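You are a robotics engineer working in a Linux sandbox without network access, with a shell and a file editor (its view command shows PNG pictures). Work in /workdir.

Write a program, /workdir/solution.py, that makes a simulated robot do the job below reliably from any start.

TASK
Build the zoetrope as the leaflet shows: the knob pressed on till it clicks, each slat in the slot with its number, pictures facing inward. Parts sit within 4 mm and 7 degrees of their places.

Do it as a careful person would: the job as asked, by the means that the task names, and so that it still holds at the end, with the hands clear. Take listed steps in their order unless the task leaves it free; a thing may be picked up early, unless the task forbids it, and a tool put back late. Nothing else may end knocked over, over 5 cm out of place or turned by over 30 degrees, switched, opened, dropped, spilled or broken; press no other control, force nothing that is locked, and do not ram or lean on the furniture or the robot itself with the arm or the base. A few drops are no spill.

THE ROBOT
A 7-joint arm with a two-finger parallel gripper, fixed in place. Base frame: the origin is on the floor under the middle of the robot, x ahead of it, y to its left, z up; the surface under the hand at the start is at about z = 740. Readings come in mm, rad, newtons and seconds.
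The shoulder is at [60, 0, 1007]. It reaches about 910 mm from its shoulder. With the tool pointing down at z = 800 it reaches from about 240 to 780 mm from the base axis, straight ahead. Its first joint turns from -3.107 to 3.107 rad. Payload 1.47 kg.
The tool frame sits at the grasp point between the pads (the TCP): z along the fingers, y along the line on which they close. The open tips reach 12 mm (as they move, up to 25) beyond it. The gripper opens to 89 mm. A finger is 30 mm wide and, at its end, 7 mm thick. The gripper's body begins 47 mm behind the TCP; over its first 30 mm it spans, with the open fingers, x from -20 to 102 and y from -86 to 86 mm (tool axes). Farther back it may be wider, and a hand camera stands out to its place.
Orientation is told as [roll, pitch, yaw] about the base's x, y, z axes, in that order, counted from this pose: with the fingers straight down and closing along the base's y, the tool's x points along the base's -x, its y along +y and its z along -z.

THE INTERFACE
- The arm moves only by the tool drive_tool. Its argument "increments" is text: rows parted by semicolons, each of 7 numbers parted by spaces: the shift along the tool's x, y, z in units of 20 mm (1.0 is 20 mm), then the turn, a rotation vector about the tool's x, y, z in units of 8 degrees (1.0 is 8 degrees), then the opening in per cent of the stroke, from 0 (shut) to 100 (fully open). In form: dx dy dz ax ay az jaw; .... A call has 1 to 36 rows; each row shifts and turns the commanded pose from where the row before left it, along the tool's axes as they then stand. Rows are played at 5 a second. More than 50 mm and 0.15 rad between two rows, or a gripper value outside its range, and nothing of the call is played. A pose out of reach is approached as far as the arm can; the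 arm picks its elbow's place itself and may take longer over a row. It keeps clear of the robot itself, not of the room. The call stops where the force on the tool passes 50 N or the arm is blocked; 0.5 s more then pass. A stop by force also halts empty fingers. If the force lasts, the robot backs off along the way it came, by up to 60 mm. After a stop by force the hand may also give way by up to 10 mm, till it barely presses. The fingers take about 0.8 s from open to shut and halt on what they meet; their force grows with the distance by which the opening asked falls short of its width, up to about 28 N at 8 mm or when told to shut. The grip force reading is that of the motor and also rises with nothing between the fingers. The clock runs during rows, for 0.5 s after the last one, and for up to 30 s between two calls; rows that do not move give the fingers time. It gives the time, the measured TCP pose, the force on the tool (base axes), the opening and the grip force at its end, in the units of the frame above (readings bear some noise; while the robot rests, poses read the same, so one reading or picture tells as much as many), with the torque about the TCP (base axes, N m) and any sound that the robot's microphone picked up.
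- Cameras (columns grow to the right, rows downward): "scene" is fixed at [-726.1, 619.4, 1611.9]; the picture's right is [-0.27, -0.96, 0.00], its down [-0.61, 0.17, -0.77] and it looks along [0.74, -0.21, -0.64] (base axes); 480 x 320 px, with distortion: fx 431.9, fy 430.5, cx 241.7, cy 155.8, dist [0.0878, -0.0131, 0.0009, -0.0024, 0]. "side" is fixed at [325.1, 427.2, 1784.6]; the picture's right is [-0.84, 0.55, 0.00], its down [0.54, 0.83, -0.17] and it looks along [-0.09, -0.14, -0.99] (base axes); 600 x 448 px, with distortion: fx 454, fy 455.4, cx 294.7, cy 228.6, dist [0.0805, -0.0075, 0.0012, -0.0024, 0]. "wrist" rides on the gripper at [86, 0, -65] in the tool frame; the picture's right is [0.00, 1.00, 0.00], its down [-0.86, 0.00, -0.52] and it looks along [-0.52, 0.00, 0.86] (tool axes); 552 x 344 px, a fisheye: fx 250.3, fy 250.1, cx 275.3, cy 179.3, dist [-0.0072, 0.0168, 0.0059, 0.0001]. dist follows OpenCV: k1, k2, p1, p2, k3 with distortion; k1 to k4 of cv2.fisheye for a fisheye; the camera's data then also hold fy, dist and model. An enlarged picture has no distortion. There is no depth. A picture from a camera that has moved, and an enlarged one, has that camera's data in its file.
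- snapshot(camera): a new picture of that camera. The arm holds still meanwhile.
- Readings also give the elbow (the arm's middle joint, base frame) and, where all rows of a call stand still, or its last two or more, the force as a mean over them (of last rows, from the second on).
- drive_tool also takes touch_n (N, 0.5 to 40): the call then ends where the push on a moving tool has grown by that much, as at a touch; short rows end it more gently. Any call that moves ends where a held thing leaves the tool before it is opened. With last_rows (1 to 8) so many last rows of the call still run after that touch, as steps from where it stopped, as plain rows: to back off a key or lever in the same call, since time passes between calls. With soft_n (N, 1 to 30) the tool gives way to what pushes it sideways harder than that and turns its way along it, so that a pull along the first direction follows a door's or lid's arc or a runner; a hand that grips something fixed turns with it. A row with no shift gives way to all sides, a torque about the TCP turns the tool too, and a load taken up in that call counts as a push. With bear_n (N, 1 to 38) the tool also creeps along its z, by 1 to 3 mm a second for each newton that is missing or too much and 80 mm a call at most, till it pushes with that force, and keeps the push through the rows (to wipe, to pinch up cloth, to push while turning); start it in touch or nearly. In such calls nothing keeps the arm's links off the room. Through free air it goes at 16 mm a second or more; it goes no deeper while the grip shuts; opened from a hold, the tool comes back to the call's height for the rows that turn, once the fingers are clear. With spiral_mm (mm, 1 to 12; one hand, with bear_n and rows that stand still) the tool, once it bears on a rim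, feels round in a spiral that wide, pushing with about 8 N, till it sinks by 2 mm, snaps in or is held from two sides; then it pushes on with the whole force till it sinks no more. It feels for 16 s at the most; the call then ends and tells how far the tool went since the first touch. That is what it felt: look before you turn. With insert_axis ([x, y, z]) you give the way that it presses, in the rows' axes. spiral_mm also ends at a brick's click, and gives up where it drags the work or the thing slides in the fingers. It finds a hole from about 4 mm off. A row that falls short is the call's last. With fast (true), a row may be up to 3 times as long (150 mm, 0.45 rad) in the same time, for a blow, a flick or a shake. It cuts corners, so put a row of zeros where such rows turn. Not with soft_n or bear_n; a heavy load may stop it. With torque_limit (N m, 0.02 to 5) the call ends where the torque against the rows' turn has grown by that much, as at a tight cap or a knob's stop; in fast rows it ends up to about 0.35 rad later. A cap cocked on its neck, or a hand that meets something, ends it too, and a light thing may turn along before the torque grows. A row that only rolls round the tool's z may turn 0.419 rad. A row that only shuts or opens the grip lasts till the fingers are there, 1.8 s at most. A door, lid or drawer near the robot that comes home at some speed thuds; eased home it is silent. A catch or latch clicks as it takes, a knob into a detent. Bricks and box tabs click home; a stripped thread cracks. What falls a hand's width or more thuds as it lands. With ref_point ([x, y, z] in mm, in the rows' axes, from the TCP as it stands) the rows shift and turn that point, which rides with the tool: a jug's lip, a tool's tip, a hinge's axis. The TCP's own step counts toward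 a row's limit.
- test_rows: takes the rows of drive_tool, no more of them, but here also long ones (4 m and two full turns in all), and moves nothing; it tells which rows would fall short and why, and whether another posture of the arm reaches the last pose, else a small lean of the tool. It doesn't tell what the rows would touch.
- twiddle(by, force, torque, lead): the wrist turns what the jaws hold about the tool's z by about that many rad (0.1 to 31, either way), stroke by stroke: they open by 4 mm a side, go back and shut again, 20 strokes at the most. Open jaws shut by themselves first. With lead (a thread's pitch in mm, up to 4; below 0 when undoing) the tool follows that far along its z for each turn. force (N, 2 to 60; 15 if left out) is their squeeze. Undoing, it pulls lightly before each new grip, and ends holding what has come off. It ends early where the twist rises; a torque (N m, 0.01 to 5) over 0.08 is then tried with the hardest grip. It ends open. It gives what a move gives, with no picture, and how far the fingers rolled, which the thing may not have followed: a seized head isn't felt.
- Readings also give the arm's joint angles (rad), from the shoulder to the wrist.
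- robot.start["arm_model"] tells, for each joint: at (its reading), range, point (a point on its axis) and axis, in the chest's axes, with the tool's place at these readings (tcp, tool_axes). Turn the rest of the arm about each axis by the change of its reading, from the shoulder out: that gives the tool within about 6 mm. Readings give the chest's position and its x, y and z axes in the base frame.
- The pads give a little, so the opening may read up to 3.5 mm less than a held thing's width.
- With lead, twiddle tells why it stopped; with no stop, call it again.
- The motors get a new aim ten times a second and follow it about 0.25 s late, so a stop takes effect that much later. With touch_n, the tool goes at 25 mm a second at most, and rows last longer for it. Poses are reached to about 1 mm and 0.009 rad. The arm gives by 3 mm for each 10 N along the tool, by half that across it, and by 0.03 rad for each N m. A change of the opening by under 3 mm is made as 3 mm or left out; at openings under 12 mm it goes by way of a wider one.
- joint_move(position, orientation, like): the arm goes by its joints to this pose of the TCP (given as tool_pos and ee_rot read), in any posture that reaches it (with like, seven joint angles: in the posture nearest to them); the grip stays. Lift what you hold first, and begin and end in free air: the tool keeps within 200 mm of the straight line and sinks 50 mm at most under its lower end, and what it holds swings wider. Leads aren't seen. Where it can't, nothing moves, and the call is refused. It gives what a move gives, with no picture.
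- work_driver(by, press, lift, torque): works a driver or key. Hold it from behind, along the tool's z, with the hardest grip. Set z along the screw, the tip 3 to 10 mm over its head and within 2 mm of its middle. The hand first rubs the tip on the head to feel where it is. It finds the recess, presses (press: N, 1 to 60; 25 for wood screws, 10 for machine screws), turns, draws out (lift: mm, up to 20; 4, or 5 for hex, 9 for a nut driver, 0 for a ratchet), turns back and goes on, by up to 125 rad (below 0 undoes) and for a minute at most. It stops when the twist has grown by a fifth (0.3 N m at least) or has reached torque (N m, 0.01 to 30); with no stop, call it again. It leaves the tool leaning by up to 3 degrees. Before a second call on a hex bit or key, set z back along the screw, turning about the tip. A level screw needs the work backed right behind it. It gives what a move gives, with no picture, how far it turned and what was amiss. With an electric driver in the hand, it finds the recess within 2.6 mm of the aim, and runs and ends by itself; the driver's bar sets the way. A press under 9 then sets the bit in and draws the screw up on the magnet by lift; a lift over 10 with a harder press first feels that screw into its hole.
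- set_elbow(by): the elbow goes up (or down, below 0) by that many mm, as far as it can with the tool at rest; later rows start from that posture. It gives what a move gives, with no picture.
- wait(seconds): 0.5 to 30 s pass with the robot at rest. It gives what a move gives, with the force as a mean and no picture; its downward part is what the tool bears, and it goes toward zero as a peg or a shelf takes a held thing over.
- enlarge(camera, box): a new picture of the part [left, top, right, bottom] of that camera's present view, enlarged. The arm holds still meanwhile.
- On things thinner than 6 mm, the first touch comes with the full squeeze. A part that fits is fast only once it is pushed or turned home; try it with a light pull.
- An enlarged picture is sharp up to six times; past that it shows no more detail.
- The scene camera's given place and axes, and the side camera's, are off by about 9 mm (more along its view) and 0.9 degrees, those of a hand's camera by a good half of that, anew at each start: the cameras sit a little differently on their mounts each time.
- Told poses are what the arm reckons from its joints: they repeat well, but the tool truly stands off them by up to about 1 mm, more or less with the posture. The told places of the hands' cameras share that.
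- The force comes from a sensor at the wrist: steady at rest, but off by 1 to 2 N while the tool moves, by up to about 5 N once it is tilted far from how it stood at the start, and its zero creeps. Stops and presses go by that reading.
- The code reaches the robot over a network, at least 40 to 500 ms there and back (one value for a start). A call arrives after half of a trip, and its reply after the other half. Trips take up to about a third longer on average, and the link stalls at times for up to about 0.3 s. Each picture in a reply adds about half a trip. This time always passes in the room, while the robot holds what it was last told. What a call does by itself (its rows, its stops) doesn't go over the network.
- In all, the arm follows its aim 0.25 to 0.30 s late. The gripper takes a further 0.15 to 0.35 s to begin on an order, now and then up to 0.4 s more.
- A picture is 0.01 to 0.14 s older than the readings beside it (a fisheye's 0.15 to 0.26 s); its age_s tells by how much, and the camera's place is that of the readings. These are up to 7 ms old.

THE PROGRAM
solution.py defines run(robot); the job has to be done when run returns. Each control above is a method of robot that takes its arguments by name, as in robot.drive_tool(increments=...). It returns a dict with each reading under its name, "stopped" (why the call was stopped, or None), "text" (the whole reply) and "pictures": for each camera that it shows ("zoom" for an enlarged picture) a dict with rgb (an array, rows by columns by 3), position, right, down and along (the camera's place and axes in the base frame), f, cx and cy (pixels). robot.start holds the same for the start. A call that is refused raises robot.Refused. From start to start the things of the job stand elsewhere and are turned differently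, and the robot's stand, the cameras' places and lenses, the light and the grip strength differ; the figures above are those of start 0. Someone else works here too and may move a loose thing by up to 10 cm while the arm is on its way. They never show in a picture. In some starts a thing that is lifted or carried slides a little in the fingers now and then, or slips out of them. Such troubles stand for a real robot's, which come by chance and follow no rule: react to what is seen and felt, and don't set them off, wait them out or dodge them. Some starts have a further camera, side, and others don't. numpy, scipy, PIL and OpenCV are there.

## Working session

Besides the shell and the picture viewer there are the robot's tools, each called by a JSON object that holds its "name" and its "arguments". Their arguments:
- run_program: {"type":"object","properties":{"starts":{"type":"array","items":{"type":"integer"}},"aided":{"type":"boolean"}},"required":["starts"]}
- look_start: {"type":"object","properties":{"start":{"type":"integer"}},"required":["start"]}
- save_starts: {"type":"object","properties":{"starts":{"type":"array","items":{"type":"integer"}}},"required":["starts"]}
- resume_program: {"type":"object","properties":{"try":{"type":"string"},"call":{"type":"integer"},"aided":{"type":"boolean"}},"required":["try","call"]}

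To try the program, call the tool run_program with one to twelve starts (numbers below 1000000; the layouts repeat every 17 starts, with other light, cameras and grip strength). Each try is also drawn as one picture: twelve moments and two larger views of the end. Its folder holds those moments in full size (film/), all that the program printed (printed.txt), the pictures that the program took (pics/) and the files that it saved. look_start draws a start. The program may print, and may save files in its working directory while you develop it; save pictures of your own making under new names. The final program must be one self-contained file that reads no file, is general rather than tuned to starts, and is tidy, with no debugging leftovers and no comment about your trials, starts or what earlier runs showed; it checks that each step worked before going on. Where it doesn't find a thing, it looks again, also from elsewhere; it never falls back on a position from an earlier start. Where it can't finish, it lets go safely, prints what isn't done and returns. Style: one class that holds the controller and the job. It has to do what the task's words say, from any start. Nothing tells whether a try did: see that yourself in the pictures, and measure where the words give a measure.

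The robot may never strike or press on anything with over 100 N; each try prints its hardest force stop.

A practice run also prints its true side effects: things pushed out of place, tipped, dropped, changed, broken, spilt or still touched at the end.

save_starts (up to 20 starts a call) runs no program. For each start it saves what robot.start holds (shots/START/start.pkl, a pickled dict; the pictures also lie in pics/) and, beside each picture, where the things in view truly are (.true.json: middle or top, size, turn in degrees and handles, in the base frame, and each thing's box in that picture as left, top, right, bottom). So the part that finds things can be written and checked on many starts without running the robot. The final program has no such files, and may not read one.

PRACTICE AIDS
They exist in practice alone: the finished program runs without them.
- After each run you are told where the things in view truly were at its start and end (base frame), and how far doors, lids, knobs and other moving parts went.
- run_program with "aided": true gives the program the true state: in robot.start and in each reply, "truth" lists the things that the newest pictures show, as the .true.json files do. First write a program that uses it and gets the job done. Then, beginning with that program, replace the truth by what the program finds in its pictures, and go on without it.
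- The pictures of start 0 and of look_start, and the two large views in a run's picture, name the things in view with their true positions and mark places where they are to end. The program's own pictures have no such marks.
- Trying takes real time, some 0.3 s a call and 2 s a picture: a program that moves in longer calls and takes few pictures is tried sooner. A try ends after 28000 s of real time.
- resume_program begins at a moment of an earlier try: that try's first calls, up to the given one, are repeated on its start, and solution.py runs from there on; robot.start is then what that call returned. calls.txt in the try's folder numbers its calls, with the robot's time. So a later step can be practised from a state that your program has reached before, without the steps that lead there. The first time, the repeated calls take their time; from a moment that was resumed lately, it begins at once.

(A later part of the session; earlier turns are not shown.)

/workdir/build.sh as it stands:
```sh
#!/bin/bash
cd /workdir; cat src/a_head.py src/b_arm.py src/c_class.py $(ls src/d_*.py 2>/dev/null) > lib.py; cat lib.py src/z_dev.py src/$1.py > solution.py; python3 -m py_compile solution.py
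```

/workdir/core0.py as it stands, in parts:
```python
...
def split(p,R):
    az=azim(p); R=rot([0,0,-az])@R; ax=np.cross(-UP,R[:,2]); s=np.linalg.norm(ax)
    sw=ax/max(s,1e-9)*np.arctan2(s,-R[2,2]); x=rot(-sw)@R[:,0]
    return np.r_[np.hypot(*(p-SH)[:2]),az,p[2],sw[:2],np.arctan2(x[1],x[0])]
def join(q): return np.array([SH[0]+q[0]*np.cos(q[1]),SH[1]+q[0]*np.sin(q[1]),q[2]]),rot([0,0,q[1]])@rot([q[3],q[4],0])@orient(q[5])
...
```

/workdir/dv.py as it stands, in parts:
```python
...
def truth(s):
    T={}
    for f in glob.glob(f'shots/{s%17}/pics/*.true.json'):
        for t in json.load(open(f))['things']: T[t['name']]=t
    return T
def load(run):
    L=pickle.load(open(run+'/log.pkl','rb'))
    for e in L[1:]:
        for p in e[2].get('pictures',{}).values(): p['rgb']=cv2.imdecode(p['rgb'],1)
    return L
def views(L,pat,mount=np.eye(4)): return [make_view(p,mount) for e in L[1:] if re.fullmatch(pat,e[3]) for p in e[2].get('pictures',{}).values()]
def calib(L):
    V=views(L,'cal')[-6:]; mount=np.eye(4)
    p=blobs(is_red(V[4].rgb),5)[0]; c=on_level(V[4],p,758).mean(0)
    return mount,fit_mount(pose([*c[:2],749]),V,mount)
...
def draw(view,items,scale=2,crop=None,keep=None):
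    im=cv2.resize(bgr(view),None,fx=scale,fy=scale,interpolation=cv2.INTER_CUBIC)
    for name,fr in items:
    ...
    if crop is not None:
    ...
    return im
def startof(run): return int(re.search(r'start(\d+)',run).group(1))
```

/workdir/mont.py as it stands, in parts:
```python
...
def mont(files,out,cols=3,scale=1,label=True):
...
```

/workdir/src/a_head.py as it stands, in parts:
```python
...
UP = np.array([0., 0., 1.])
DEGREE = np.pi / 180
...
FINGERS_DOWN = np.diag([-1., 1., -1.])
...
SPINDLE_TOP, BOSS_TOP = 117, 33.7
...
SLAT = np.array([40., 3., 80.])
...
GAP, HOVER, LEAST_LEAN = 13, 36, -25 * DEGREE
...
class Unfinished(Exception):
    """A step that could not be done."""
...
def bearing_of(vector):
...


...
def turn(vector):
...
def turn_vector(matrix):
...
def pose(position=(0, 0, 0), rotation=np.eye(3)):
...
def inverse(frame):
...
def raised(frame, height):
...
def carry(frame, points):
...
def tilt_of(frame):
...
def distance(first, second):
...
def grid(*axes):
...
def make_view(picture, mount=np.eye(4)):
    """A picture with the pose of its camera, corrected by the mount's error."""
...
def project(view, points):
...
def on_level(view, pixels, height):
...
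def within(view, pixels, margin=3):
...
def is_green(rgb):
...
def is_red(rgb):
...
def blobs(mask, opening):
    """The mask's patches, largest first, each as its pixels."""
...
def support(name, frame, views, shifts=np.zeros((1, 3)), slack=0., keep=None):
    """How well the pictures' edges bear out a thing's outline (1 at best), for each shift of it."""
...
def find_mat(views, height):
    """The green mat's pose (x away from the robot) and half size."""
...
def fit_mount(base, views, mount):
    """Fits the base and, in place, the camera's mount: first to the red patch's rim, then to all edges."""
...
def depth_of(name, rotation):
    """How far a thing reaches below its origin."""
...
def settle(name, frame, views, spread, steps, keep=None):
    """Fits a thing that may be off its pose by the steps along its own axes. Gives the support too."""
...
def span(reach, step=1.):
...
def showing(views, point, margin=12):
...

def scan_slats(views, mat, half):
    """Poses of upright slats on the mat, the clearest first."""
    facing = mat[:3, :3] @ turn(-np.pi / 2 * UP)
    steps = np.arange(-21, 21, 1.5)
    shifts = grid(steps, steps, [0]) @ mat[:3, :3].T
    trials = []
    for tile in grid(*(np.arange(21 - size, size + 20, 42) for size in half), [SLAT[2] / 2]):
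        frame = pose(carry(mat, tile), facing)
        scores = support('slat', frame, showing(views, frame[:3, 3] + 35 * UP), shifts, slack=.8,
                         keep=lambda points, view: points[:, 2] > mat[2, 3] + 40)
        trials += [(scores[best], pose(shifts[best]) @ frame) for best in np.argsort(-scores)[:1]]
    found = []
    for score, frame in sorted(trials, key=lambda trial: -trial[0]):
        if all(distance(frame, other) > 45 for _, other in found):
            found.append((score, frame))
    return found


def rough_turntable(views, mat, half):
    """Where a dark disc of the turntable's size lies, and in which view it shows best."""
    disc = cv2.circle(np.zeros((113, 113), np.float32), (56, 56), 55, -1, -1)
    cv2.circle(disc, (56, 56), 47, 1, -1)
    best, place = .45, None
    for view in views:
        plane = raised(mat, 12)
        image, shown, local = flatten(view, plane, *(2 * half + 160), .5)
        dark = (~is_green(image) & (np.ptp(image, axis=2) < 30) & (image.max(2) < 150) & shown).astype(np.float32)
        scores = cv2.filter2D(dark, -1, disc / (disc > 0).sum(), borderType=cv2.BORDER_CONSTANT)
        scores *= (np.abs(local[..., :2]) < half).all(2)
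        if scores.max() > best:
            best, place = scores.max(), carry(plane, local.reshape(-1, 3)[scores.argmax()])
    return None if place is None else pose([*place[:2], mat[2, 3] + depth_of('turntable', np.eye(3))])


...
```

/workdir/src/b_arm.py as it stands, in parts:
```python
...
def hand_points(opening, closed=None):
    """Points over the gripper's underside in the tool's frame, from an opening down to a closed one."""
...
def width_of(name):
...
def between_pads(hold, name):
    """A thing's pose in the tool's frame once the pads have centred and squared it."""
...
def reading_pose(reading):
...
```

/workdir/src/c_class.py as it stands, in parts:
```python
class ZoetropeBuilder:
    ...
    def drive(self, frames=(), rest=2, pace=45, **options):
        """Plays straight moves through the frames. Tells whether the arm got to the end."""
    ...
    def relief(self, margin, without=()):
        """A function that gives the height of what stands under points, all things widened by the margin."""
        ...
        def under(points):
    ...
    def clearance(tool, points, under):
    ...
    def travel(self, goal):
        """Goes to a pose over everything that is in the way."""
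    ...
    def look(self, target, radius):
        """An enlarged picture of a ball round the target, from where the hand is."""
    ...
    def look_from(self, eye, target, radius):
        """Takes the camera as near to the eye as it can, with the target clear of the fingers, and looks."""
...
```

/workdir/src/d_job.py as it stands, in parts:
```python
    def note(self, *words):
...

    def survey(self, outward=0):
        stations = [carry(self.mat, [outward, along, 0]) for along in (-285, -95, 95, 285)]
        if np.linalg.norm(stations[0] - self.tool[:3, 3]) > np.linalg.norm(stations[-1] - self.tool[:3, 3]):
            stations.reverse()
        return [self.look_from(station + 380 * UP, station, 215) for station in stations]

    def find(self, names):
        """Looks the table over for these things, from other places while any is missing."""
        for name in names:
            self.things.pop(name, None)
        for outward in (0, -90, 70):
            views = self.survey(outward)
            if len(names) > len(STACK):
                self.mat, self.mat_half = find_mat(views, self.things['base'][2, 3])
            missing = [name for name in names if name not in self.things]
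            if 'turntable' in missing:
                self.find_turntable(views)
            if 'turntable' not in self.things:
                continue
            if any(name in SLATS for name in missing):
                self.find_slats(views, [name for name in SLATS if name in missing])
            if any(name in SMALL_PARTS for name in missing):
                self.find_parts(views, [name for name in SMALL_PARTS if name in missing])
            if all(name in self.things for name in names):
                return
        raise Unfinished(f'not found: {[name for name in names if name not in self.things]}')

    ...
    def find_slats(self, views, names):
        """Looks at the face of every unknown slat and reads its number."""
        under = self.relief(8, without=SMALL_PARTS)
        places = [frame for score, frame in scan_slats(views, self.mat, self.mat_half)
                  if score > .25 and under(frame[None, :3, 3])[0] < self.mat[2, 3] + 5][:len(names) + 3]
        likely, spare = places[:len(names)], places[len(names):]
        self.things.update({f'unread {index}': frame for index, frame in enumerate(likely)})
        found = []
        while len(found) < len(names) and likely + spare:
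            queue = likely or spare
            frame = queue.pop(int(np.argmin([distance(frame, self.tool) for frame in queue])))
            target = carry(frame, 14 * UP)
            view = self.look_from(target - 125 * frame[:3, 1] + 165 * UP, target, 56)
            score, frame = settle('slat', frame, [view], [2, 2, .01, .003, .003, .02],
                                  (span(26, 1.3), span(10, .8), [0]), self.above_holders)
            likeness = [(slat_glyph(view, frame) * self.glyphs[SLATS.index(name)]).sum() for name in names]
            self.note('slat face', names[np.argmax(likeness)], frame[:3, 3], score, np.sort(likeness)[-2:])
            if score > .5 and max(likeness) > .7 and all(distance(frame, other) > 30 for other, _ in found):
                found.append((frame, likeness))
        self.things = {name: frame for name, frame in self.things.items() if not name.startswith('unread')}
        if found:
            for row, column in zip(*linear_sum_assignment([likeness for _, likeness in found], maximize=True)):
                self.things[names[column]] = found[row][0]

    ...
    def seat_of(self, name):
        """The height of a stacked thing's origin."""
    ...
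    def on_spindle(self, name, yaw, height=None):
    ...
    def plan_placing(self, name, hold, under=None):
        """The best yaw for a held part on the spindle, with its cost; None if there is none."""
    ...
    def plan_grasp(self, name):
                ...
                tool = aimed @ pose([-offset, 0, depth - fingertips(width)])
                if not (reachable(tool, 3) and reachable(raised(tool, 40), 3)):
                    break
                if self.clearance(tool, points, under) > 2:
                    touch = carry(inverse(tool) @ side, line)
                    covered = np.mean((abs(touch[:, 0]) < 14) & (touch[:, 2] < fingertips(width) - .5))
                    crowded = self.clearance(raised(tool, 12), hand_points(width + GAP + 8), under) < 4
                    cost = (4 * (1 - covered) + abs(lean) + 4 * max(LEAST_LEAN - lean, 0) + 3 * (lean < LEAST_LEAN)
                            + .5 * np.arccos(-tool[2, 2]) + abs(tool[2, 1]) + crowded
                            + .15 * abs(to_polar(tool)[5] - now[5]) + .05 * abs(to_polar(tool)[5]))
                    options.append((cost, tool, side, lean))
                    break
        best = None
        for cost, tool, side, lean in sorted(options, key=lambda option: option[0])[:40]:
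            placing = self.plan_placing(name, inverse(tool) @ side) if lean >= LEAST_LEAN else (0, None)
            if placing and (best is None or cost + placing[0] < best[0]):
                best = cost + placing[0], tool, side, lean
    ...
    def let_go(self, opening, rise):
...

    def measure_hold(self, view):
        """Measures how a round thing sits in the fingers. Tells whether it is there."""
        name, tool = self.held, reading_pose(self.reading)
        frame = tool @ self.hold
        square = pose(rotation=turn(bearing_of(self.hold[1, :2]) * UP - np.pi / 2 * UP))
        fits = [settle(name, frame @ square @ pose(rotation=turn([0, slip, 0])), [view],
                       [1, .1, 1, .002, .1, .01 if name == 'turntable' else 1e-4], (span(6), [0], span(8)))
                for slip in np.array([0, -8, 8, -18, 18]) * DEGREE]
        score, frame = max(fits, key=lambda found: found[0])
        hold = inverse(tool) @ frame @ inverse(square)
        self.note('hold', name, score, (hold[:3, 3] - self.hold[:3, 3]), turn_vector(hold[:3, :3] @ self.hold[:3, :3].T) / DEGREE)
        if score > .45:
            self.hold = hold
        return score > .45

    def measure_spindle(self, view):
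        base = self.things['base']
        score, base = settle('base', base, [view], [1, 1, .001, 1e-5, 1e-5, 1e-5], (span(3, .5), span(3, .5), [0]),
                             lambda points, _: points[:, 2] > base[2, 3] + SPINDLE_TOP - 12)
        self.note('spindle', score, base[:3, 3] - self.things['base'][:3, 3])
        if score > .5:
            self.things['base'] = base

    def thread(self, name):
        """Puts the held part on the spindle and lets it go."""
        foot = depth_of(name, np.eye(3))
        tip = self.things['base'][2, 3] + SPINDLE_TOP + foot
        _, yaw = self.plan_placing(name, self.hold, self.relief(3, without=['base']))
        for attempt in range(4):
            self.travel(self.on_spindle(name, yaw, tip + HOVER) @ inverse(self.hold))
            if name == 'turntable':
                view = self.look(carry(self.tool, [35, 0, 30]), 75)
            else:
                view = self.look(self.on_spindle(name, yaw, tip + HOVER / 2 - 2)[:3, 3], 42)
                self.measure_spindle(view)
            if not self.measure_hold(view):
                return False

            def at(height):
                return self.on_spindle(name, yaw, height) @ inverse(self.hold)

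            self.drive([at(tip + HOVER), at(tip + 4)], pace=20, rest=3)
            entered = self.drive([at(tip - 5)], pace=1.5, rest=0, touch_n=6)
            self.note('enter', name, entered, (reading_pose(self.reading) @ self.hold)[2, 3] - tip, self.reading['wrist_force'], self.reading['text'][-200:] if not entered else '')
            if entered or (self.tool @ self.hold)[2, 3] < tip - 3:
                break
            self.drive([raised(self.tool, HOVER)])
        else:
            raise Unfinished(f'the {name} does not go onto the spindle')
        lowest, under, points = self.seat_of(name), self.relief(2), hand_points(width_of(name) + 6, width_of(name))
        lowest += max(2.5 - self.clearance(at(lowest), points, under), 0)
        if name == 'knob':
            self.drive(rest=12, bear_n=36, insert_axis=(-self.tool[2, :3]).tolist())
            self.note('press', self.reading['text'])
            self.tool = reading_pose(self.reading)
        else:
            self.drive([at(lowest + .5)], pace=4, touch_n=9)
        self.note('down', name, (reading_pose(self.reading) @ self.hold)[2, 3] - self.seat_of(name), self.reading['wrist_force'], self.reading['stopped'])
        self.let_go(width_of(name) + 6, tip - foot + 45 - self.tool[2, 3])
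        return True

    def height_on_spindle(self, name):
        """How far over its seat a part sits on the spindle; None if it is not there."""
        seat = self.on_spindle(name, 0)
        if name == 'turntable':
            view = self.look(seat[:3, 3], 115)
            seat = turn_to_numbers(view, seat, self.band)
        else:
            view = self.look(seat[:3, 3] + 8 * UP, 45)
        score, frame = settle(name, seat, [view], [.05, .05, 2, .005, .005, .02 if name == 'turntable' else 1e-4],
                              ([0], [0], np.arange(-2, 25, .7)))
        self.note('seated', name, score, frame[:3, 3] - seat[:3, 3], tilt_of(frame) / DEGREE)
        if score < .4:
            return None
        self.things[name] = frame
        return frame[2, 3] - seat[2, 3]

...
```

View /workdir/v/m.png

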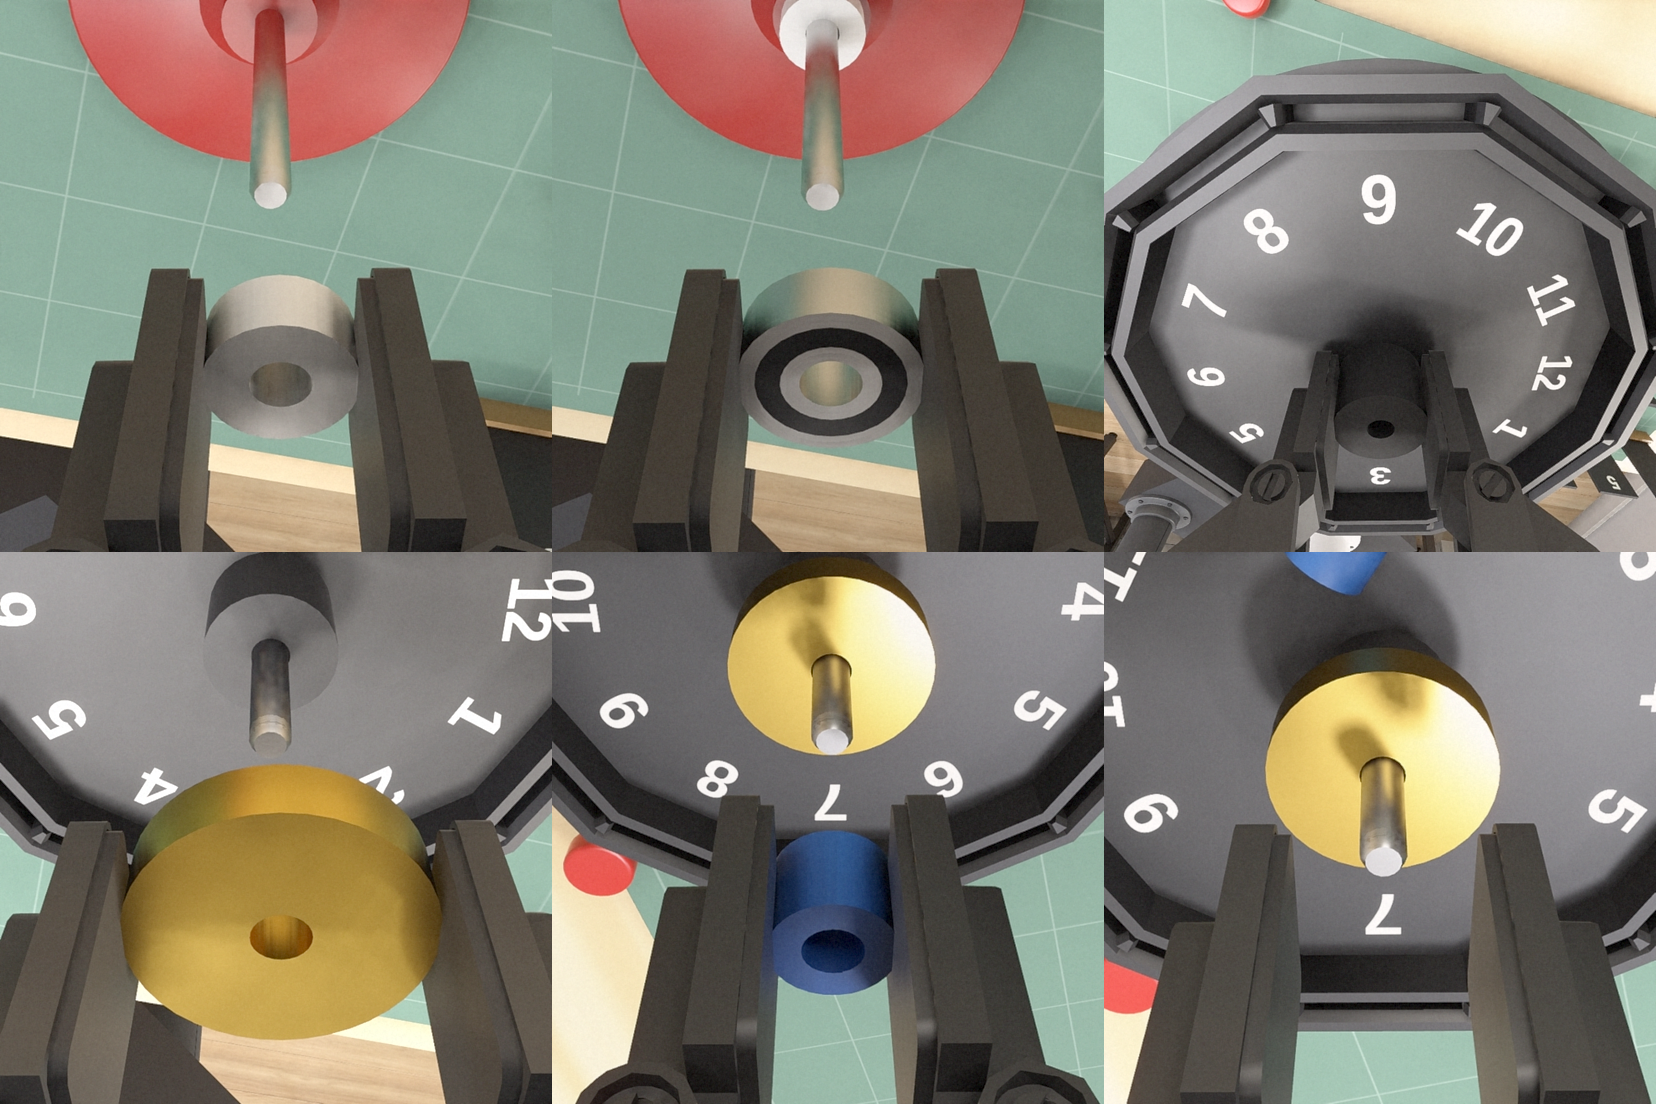

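```bash
cd /workdir && cat > t1.py <<'EOF'
from dv import *
L=load('runs/009_start7')
def calib2(L):
    V=[make_view(p) for e in L[1:16] for p in e[2].get('pictures',{}).values()][-6:]; mount=np.eye(4)
    p=blobs(is_red(V[4].rgb),5)[0]; c=on_level(V[4],p,758).mean(0)
    return mount,fit_mount(pose([*c[:2],749]),V,mount)
mount,base=calib2(L); print(mount[:3,3],turn_vector(mount[:3,:3])/DEGREE,base[:3,3])
ims=[]
for name,i,j,c in (('collar',94,91,[236.96,443.26,753.93]),('bearing',110,107,[233.78,376.58,753.44]),('weight',142,139,[95.24,396.51,753.94]),('sleeve',158,155,[308.5,492.83,755.9])):
    v=make_view(L[i][2]['pictures']['zoom'],mount); tool=reading_pose(L[i-1][2]); t0=reading_pose(L[j][2])
    hold=between_pads(inverse(t0)@pose(c,t0[:3,:3]@FINGERS_DOWN),name); print(name,hold[:3,3])
    fr=tool@hold
    for sp in ([.3,2,.3,.002,.02,1e-4],[3,2,3,.002,.1,1e-4]):
        s,f=settle(name,fr,[v],sp,([0],span(1.5,.5),[0]))
        print('  ',s,(inverse(tool)@f)[:3,3]-hold[:3,3],turn_vector(fr[:3,:3].T@f[:3,:3])/DEGREE)
    ims+=[draw(v,[(name,fr)],2,560),draw(v,[(name,f)],2,560)]
mont(ims[::2]+ims[1::2],'v/m.png',4,.8)
EOF
python3 t1.py
```

```text
[-1.12 -1.62 -0.94] [0.11 0.12 0.23] [382.86 382.05 748.89]
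collar [ 0.87 -0.   20.77]
   0.7323960122968488 [ 0.11  1.1  -0.02] [ 0.01 -0.17 -0.  ]
   0.7297881384052963 [ 0.22  1.1  -0.12] [ 0.01 -0.1   0.  ]
bearing [ 0.63 -0.   20.96]
   0.8259798441611249 [ 0.37  0.65 -0.01] [ 0.04 -0.14  0.  ]
   0.8303773486439804 [ 0.55  0.65 -0.17] [0.04 0.01 0.  ]
weight [ 1.61 -0.   18.86]
   0.8512031740970762 [-0.01  0.91 -0.36] [-0.06 -0.05 -0.  ]
   0.848894594046915 [ 0.04  0.91 -0.41] [-0.06  0.   -0.  ]
sleeve [-1.19 -0.   18.3 ]
   0.6596760864163977 [-0.48 -1.15 -0.36] [-0.02  0.13  0.  ]
   0.6850215679709857 [-0.65 -1.16 -0.21] [-0.02  0.11 -0.  ]
```

View /workdir/v/m.png

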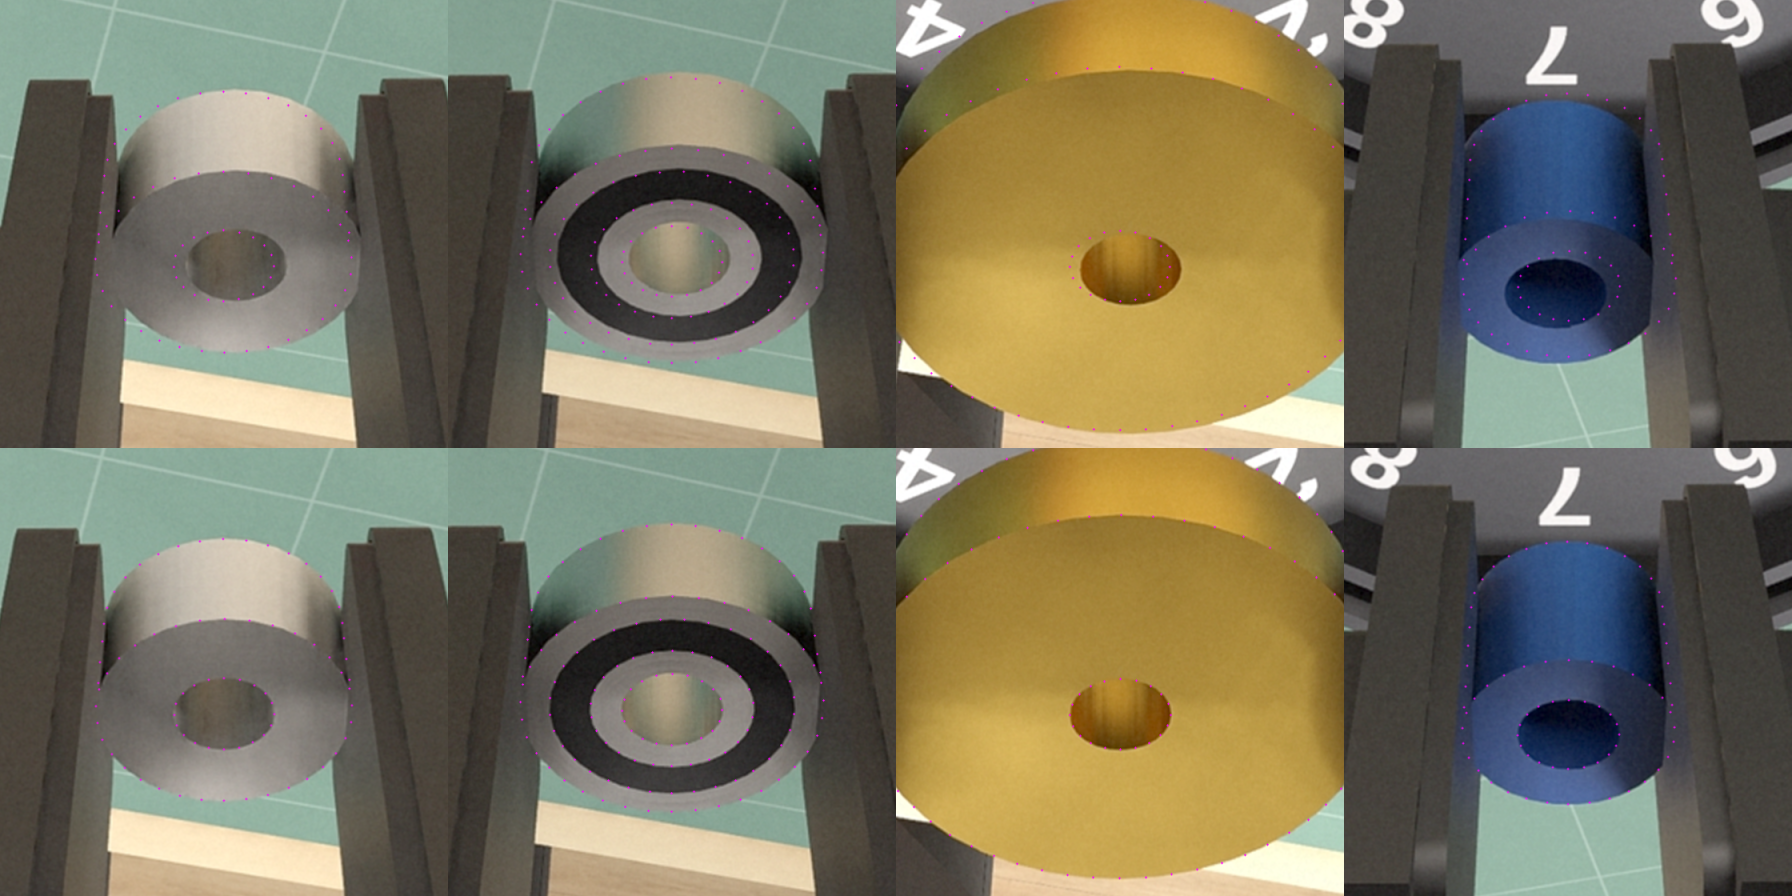

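```bash
cd /workdir
cat > t2.py <<'EOF'
from dv import *
L=load('runs/009_start7')
V=[make_view(p) for e in L[1:16] for p in e[2].get('pictures',{}).values()][-6:]; mount=np.eye(4)
p=blobs(is_red(V[4].rgb),5)[0]; c=on_level(V[4],p,758).mean(0)
base=fit_mount(pose([*c[:2],749]),V,mount)
S=[make_view(L[i][2]['pictures']['zoom'],mount) for i in (17,19,21,23)]
mat,half=find_mat(S,base[2,3])
t=time.time(); F=scan_slats(S,mat,half); print(time.time()-t)
for s,f in F[:20]: print(round(s,2),f[:3,3],len(showing(S,f[:3,3]+35*UP)))
mont([draw(v,[('slat',f) for s,f in F[:16]],1.5) for v in S],'v/m.png',2,1)
EOF
python3 t2.py
```

```text
0.49907422065734863
0.84 [507.06  31.47 788.89] 2
0.68 [462.52  73.91 788.89] 2
0.65 [371.32 165.14 788.89] 3
0.64 [526.21 319.97 788.89] 1
0.6 [618.47 229.79 788.89] 2
0.6 [660.89 185.23 788.89] 1
0.59 [415.86 120.59 788.89] 3
0.57 [569.69 276.47 788.89] 2
0.49 [585.57 109.94 788.89] 1
0.49 [ 77.58 444.16 788.89] 1
0.48 [153.97 522.63 788.89] 1
0.4 [493.31 200.12 788.89] 2
0.39 [211.2  312.61 788.89] 1
0.35 [131.66 390.05 788.89] 2
0.35 [132.74 454.75 788.89] 1
0.34 [450.89 244.67 788.89] 3
0.34 [550.57 147.07 788.89] 2
0.32 [ 31.98 489.78 788.89] 1
0.27 [386.22 379.39 788.89] 2
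0.24 [459.4  340.13 788.89] 2
```

View /workdir/v/m.png

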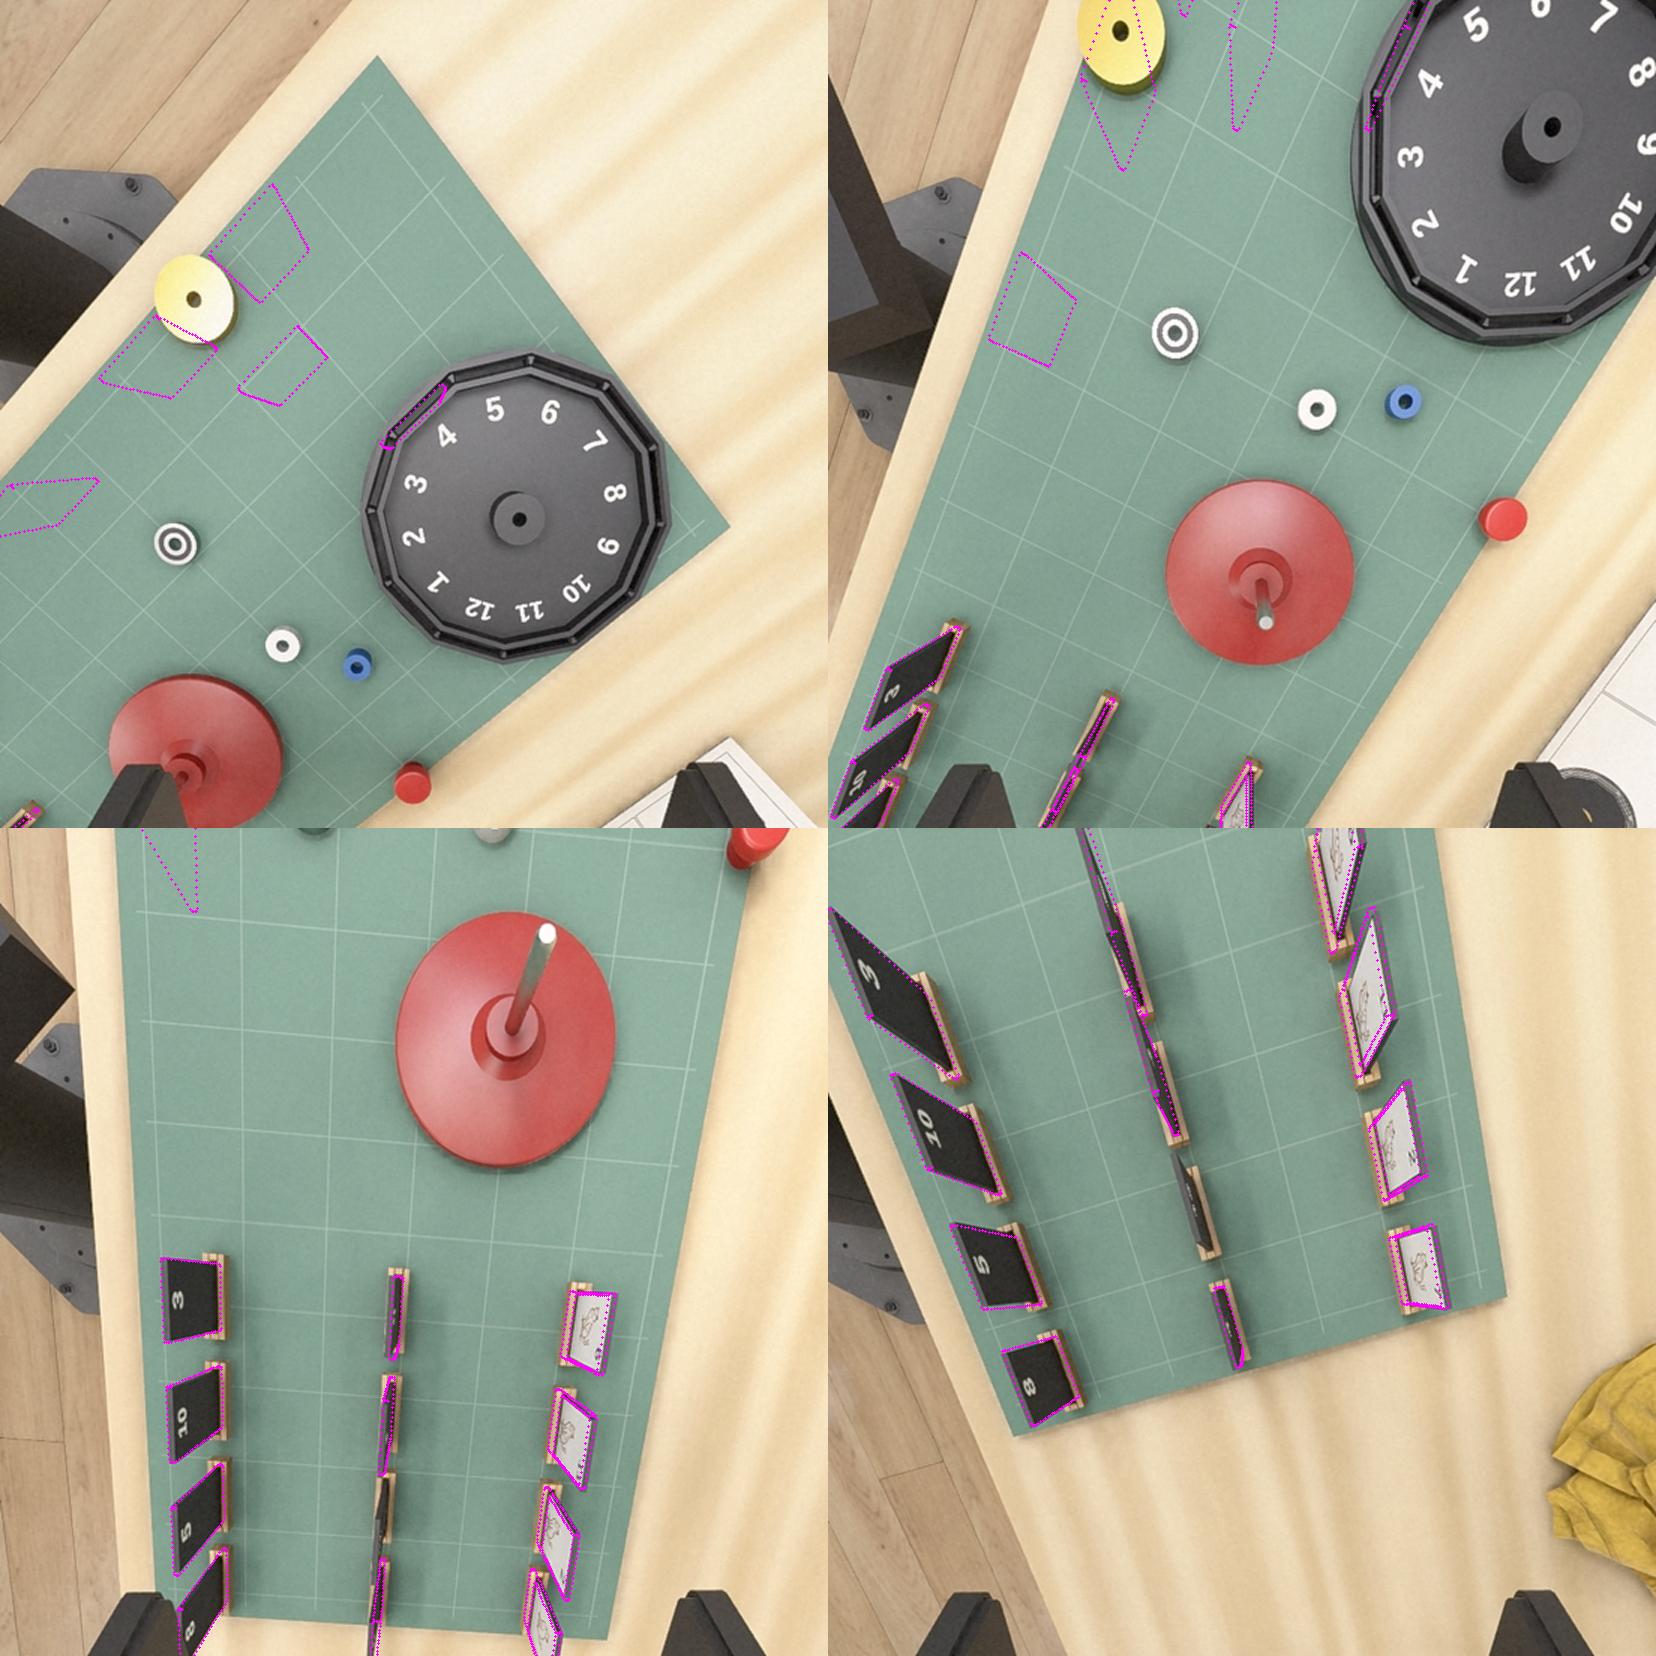

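```bash
cd /workdir && python3 - <<'EOF'
import re
p='src/a_head.py'; s=open(p).read()
old=s[s.index("def scan_slats"):s.index("def rough_turntable")]
new='''def scan_slats(views, mat, half):
    """Poses of upright slats on the mat, the clearest first."""
    facing = mat[:3, :3] @ turn(-np.pi / 2 * UP)
    steps = np.arange(-21, 21, 1.5)
    shifts = grid(steps, steps, [0]) @ mat[:3, :3].T
    greens = [is_green(view.rgb) for view in views]
    trials = []
    for tile in grid(*(np.arange(21 - size, size + 20, 42) for size in half), [SLAT[2] / 2]):
        frame = pose(carry(mat, tile), facing)
        scores = support('slat', frame, showing(views, frame[:3, 3] + 35 * UP), shifts, slack=.8,
                         keep=lambda points, view: points[:, 2] > mat[2, 3] + 40)
        frame = pose(shifts[scores.argmax()]) @ frame
        hiding = [0]
        for view, green in zip(views, greens):
            pixels = project(view, carry(frame, grid(span(15, 10), [0], span(30, 10))))
            columns, rows = np.rint(pixels[within(view, pixels)]).astype(int).T
            hiding += list(~green[rows, columns])
        trials.append((scores.max() * np.mean(hiding) ** 2, frame))
    found = []
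    for score, frame in sorted(trials, key=lambda trial: -trial[0]):
        if all(distance(frame, other) > 45 for _, other in found):
            found.append((score, frame))
    return found


'''
s=s.replace(old,new); open(p,'w').write(s)
EOF
./build.sh x_full
cat > t2.py <<'EOF'
from dv import *
def test(run,S,base):
    mat,half=find_mat(S,base[2,3]); T=truth(startof(run))
    P=np.array([t['middle'] if 'middle' in t else t['top'] for n,t in T.items() if 'slat' in n and 'slotted' not in n])
    tt=rough_turntable(S,mat,half)
    F=[(s,f) for s,f in scan_slats(S,mat,half) if distance(f,tt)>105]
    print(run,' '.join('%.2f%s'%(s,'' if np.linalg.norm(P[:,:2]-f[:2,3],axis=1).min()<20 else '*') for s,f in F[:16]))
L=load('runs/009_start7')
V=[make_view(p) for e in L[1:16] for p in e[2].get('pictures',{}).values()][-6:]; mount=np.eye(4)
p=blobs(is_red(V[4].rgb),5)[0]; c=on_level(V[4],p,758).mean(0)
base=fit_mount(pose([*c[:2],749]),V,mount)
test('start7',[make_view(L[i][2]['pictures']['zoom'],mount) for i in (17,19,21,23)],base)
for run in sorted(glob.glob('runs/008_*')):
    L=load(run); mount,base=calib(L); test(run,views(L,'survey',mount),base)
EOF
python3 t2.py
```

```text
Traceback (most recent call last):
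  File "/workdir/t2.py", line 12, in <module>
    test('start7',[make_view(L[i][2]['pictures']['zoom'],mount) for i in (17,19,21,23)],base)
    ~~~~^^^^^^^^^^^^^^^^^^^^^^^^^^^^^^^^^^^^^^^^^^^^^^^^^^^^^^^^^^^^^^^^^^^^^^^^^^^^^^^^^^^^^
  File "/workdir/t2.py", line 4, in test
    P=np.array([t['middle'] if 'middle' in t else t['top'] for n,t in T.items() if 'slat' in n and 'slotted' not in n])
                                                  ~^^^^^^^
KeyError: 'top'
```

```bash
cd /workdir && python3 -c "
from dv import *
T=truth(7); print(list(T.items())[:2], list(T)[2:])"
```

```text
[('thrust collar', {'name': 'thrust collar', 'centre': [296.0, 443.0, 754.0], 'size': [22.0, 22.0, 10.0], 'yaw': -100.0, 'tilt': 0, 'foot_top_z': [749.0, 759.0], 'box': [193, 170, 202, 180]}), ('ball bearing', {'name': 'ball bearing', 'centre': [233.0, 377.0, 753.0], 'size': [26.0, 26.0, 9.0], 'yaw': -144.0, 'tilt': 0, 'foot_top_z': [749.0, 758.0], 'box': [220, 192, 231, 203]})] ['hub weight', 'spacer sleeve', 'slotted turntable', 'picture slat one', 'picture slat two', 'picture slat three', 'picture slat four', 'picture slat five', 'picture slat six', 'picture slat seven', 'picture slat eight', 'picture slat nine', 'picture slat ten', 'picture slat eleven']
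```

```bash
cd /workdir && sed -i "s/t\['middle'\] if 'middle' in t else t\['top'\]/t['centre']/" t2.py && python3 t2.py
```

```text
start7 0.81 0.66 0.63 0.62 0.58 0.58 0.57 0.55 0.48 0.39 0.30 0.28* 0.26* 0.13* 0.11* 0.09*
runs/008_start0 0.78 0.71 0.64 0.59 0.58 0.57 0.56 0.56 0.46 0.44* 0.41 0.37 0.28* 0.28* 0.21* 0.17*
runs/008_start1 0.78 0.77 0.65 0.56 0.56 0.56 0.56 0.54 0.53 0.52 0.39 0.37* 0.34* 0.31* 0.27* 0.20*
runs/008_start10 0.80 0.77 0.64 0.60 0.60 0.59 0.59 0.55 0.53 0.48* 0.43 0.31 0.29* 0.29* 0.27* 0.26*
runs/008_start11 0.79 0.76 0.68 0.58 0.56 0.55 0.54 0.52 0.43 0.40* 0.39* 0.35 0.32* 0.31* 0.19* 0.18*
runs/008_start12 0.80 0.75 0.67 0.63 0.62 0.59 0.59 0.58 0.47* 0.46 0.46 0.38 0.31* 0.28* 0.28* 0.25*
runs/008_start15 0.81 0.74 0.64 0.60 0.56* 0.55 0.54 0.54 0.52 0.49 0.43 0.34 0.32* 0.26* 0.25* 0.24*
runs/008_start16 0.63 0.62 0.60 0.59 0.59 0.58 0.57 0.56 0.53* 0.46 0.43 0.31 0.27* 0.24* 0.23* 0.15*
runs/008_start2 0.80 0.79 0.67 0.66 0.65 0.63 0.58 0.54 0.46* 0.45 0.45 0.41 0.40* 0.28* 0.26* 0.25*
runs/008_start4 0.73 0.73 0.73 0.71 0.70 0.61 0.59 0.55 0.52* 0.48 0.45 0.37 0.30* 0.28* 0.27* 0.25*
runs/008_start5 0.80 0.80 0.68 0.67 0.64 0.64 0.60 0.59 0.56 0.49* 0.40 0.29* 0.27 0.26* 0.23* 0.21*
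runs/008_start8 0.81 0.69 0.67 0.65 0.64 0.64 0.61 0.61 0.59* 0.59 0.37* 0.33 0.31* 0.31 0.24* 0.22*
runs/008_start9 0.75 0.68 0.68 0.65 0.59 0.57 0.57 0.57 0.45 0.43* 0.36 0.33 0.31* 0.20* 0.16* 0.15*
```

```bash
cd /workdir && python3 - <<'EOF'
p='src/a_head.py'; s=open(p).read()
old=s[s.index("def scan_slats"):s.index("def rough_turntable")]
new='''def scan_slats(views, mat, half):
    """Poses of upright slats on the mat with their support, the clearest first."""
    greens = [is_green(view.rgb) for view in views]

    def upper(points, _view):
        return points[:, 2] > mat[2, 3] + 30

    def hides_mat(frame):
        hidden = [0]
        for view, green in zip(views, greens):
            pixels = project(view, carry(frame, grid(span(15, 10), [0], span(30, 10))))
            columns, rows = np.rint(pixels[within(view, pixels)]).astype(int).T
            hidden += list(~green[rows, columns])
        return np.mean(hidden) ** 2

    steps = np.arange(-21, 21, 1.5)
    shifts = grid(steps, steps, [0]) @ mat[:3, :3].T
    trials = []
    for tile in grid(*(np.arange(21 - size, size + 20, 42) for size in half), [SLAT[2] / 2]):
        frame = pose(carry(mat, tile), mat[:3, :3] @ turn(-np.pi / 2 * UP))
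        scores = support('slat', frame, showing(views, frame[:3, 3] + 35 * UP), shifts, .8, upper)
        frame = pose(shifts[scores.argmax()]) @ frame
        trials.append((scores.max() * hides_mat(frame), frame))
    fits = []
    for _, frame in sorted(trials, key=lambda trial: -trial[0])[:50]:
        score, frame = settle('slat', frame, showing(views, frame[:3, 3] + 35 * UP), [2, 2, .5, .01, .003, .02],
                              (span(12), span(3), [0]), upper)
        fits.append((score * hides_mat(frame), frame))
    found = []
    for score, frame in sorted(fits, key=lambda trial: -trial[0]):
        if all(distance(frame, other) > 45 for _, other in found):
            found.append((score, frame))
    return found


'''
s=s.replace(old,new); open(p,'w').write(s)
EOF
./build.sh x_full; time python3 t2.py
```

```text
start7 0.78 0.77 0.76 0.76 0.75 0.69 0.68 0.67 0.58 0.55 0.50 0.29* 0.11* 0.10* 0.10* 0.08*
runs/008_start0 0.83 0.81 0.77 0.73 0.73 0.70 0.67 0.64 0.62 0.58* 0.50 0.31* 0.27 0.23* 0.18* 0.15*
runs/008_start1 0.87 0.85 0.71 0.71 0.69 0.68 0.68 0.66 0.64 0.64 0.50 0.41* 0.29* 0.19* 0.18* 0.13*
runs/008_start10 0.88 0.86 0.79 0.77 0.72 0.68 0.67 0.64 0.60 0.57 0.53* 0.33 0.31* 0.30* 0.27* 0.21*
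runs/008_start11 0.86 0.83 0.77 0.74 0.71 0.71 0.68 0.66 0.55 0.47 0.47 0.39* 0.32* 0.21* 0.20* 0.18*
runs/008_start12 0.82 0.77 0.76 0.70 0.70 0.66 0.60 0.60 0.51 0.44 0.38* 0.37 0.34* 0.23* 0.20* 0.19*
runs/008_start15 0.81 0.81 0.77 0.71 0.69 0.66 0.66 0.64 0.55 0.55 0.44* 0.42 0.35* 0.30* 0.26* 0.23*
runs/008_start16 0.83 0.80 0.79 0.74 0.73 0.70 0.67 0.62 0.62 0.51 0.45 0.36* 0.31* 0.29* 0.26* 0.14*
runs/008_start2 0.84 0.83 0.78 0.78 0.76 0.71 0.69 0.66 0.64 0.59 0.52* 0.46 0.35* 0.32* 0.30* 0.22*
runs/008_start4 0.82 0.79 0.77 0.77 0.77 0.75 0.67 0.64 0.62 0.62 0.61 0.59* 0.29* 0.28* 0.26* 0.24*
runs/008_start5 0.80 0.79 0.75 0.74 0.70 0.70 0.68 0.65 0.54 0.54 0.34* 0.31 0.29* 0.27* 0.21* 0.20*
runs/008_start8 0.84 0.84 0.79 0.72 0.71 0.69 0.66 0.64 0.64* 0.49 0.48 0.44 0.36* 0.27* 0.25* 0.23*
runs/008_start9 0.84 0.76 0.75 0.73 0.72 0.65 0.64 0.63 0.61 0.56 0.55 0.28* 0.25* 0.25* 0.20* 0.17*
real	0m17.196s
user	0m19.221s
sys	0m0.196s
```

```bash
cd /workdir && python3 - <<'EOF'
p='src/d_job.py'; s=open(p).read()
def rep(a,b,new):
    global s
    i=s.index(a); j=s.index(b,i); s=s[:i]+new+s[j:]
rep("    def survey","    def find(self",'''    def survey(self, outward):
        stations = [carry(self.mat, [0, along, 0]) for along in (-285, -95, 95, 285)]
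        if np.linalg.norm(stations[0] - self.tool[:3, 3]) > np.linalg.norm(stations[-1] - self.tool[:3, 3]):
            stations.reverse()
        return [self.look_from(station + outward * self.mat[:3, 0] + 380 * UP, station, 215) for station in stations]

''')
s=s.replace("for outward in (0, -90, 70):","for outward in (-55, 55, -140):")
s=s.replace("if score > .25 and under(frame[None, :3, 3])[0] < self.mat[2, 3] + 5][:len(names) + 3]","if score > .2 and under(frame[None, :3, 3])[0] < self.mat[2, 3] + 5][:len(names) + 5]")
s=s.replace('''            queue = likely or spare
            frame = queue.pop(int(np.argmin([distance(frame, self.tool) for frame in queue])))
''','''            likely.sort(key=lambda frame: distance(frame, self.tool))
            frame = (likely or spare).pop(0)
''')
s=s.replace(".5 * np.arccos(-tool[2, 2])",".5 * (np.pi - tilt_of(tool))")
rep("    def measure_hold","    def measure_spindle",'''    def measure_hold(self, view):
        """Measures how a round thing sits in the fingers. Tells whether it is there."""
        name, tool = self.held, reading_pose(self.reading)
        square = pose(rotation=turn(bearing_of(self.hold[1, :2]) * UP - np.pi / 2 * UP))
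        frame = tool @ self.hold @ square
        spread = [1, 1, 1, .002, .1, .01 if name == 'turntable' else 1e-4]

        def off_pads(points, _view):
            return np.abs(np.abs(carry(inverse(frame), points)[:, 1]) - width_of(name) / 2) > 1.5

        score, found = settle(name, frame, [view], spread, ([0], span(2, .5), span(1)), off_pads)
        first = score
        for slip in np.array([0, -8, 8, -18, 18]) * DEGREE:
            other = settle(name, frame @ pose(rotation=turn([0, slip, 0])), [view], spread,
                           (span(6), span(1.5, .75), span(9)), off_pads)
            if other[0] > score + .04:
                score, found = other
        hold = inverse(tool) @ found @ inverse(square)
        self.note('hold', name, first, score, (hold[:3, 3] - self.hold[:3, 3]), turn_vector(hold[:3, :3] @ self.hold[:3, :3].T) / DEGREE)
        if score > .5:
            self.hold = hold
        return score > .5

''')
rep("    def thread","    def height_on_spindle",'''    def thread(self, name):
        """Puts the held part on the spindle and lets it go."""
        foot = depth_of(name, np.eye(3))
        tip = self.things['base'][2, 3] + SPINDLE_TOP + foot
        _, yaw = self.plan_placing(name, self.hold, self.relief(3, without=['base']))

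        def at(height):
            return self.on_spindle(name, yaw, height) @ inverse(self.hold)

        def height():
            return (reading_pose(self.reading) @ self.hold)[2, 3]

        for attempt in range(4):
            self.travel(at(tip + HOVER))
            if name == 'turntable':
                view = self.look(carry(self.tool, [35, 0, 30]), 75)
            else:
                view = self.look(self.on_spindle(name, yaw, tip + HOVER / 2 - 2)[:3, 3], 42)
                self.measure_spindle(view)
            if not self.measure_hold(view):
                return False
            lowest, points = self.seat_of(name), hand_points(width_of(name) + 6, width_of(name))
            lowest += max(2.5 - self.clearance(at(lowest), points, self.relief(2)), 0)
            self.drive([at(tip + HOVER), at(tip + 4)], pace=20, rest=3)
            entered = self.drive([at(tip - 7)], pace=1.5, rest=0, touch_n=6)
            self.note('enter', name, entered, height() - tip, self.reading['wrist_force'])
            if not entered and height() > tip - 4:
                self.drive(rest=3, bear_n=10, spiral_mm=4, insert_axis=(-self.tool[2, :3]).tolist())
                self.tool = reading_pose(self.reading)
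                self.note('spiral', height() - tip, self.reading['text'].split('\\n')[-1])
            if height() < tip - 4:
                self.drive([raised(self.tool, lowest + .5 - (self.tool @ self.hold)[2, 3])], pace=3, touch_n=10)
                self.note('down', name, height() - self.seat_of(name), lowest - self.seat_of(name), self.reading['wrist_force'], self.reading['stopped'])
                if height() < lowest + (9 if name == 'knob' else 4):
                    break
            self.drive([raised(self.tool, tip + HOVER - height())], pace=10)
        else:
            raise Unfinished(f'the {name} does not go onto the spindle')
        if name == 'knob':
            self.drive(rest=12, bear_n=36, insert_axis=(-self.tool[2, :3]).tolist())
            self.note('press', height() - self.seat_of(name), self.reading['text'])
            self.tool = reading_pose(self.reading)
        self.let_go(width_of(name) + 6, tip - foot + 45 - self.tool[2, 3])
        return True

''')
open(p,'w').write(s)
EOF
./build.sh x_full
```

```text
(no output)
```

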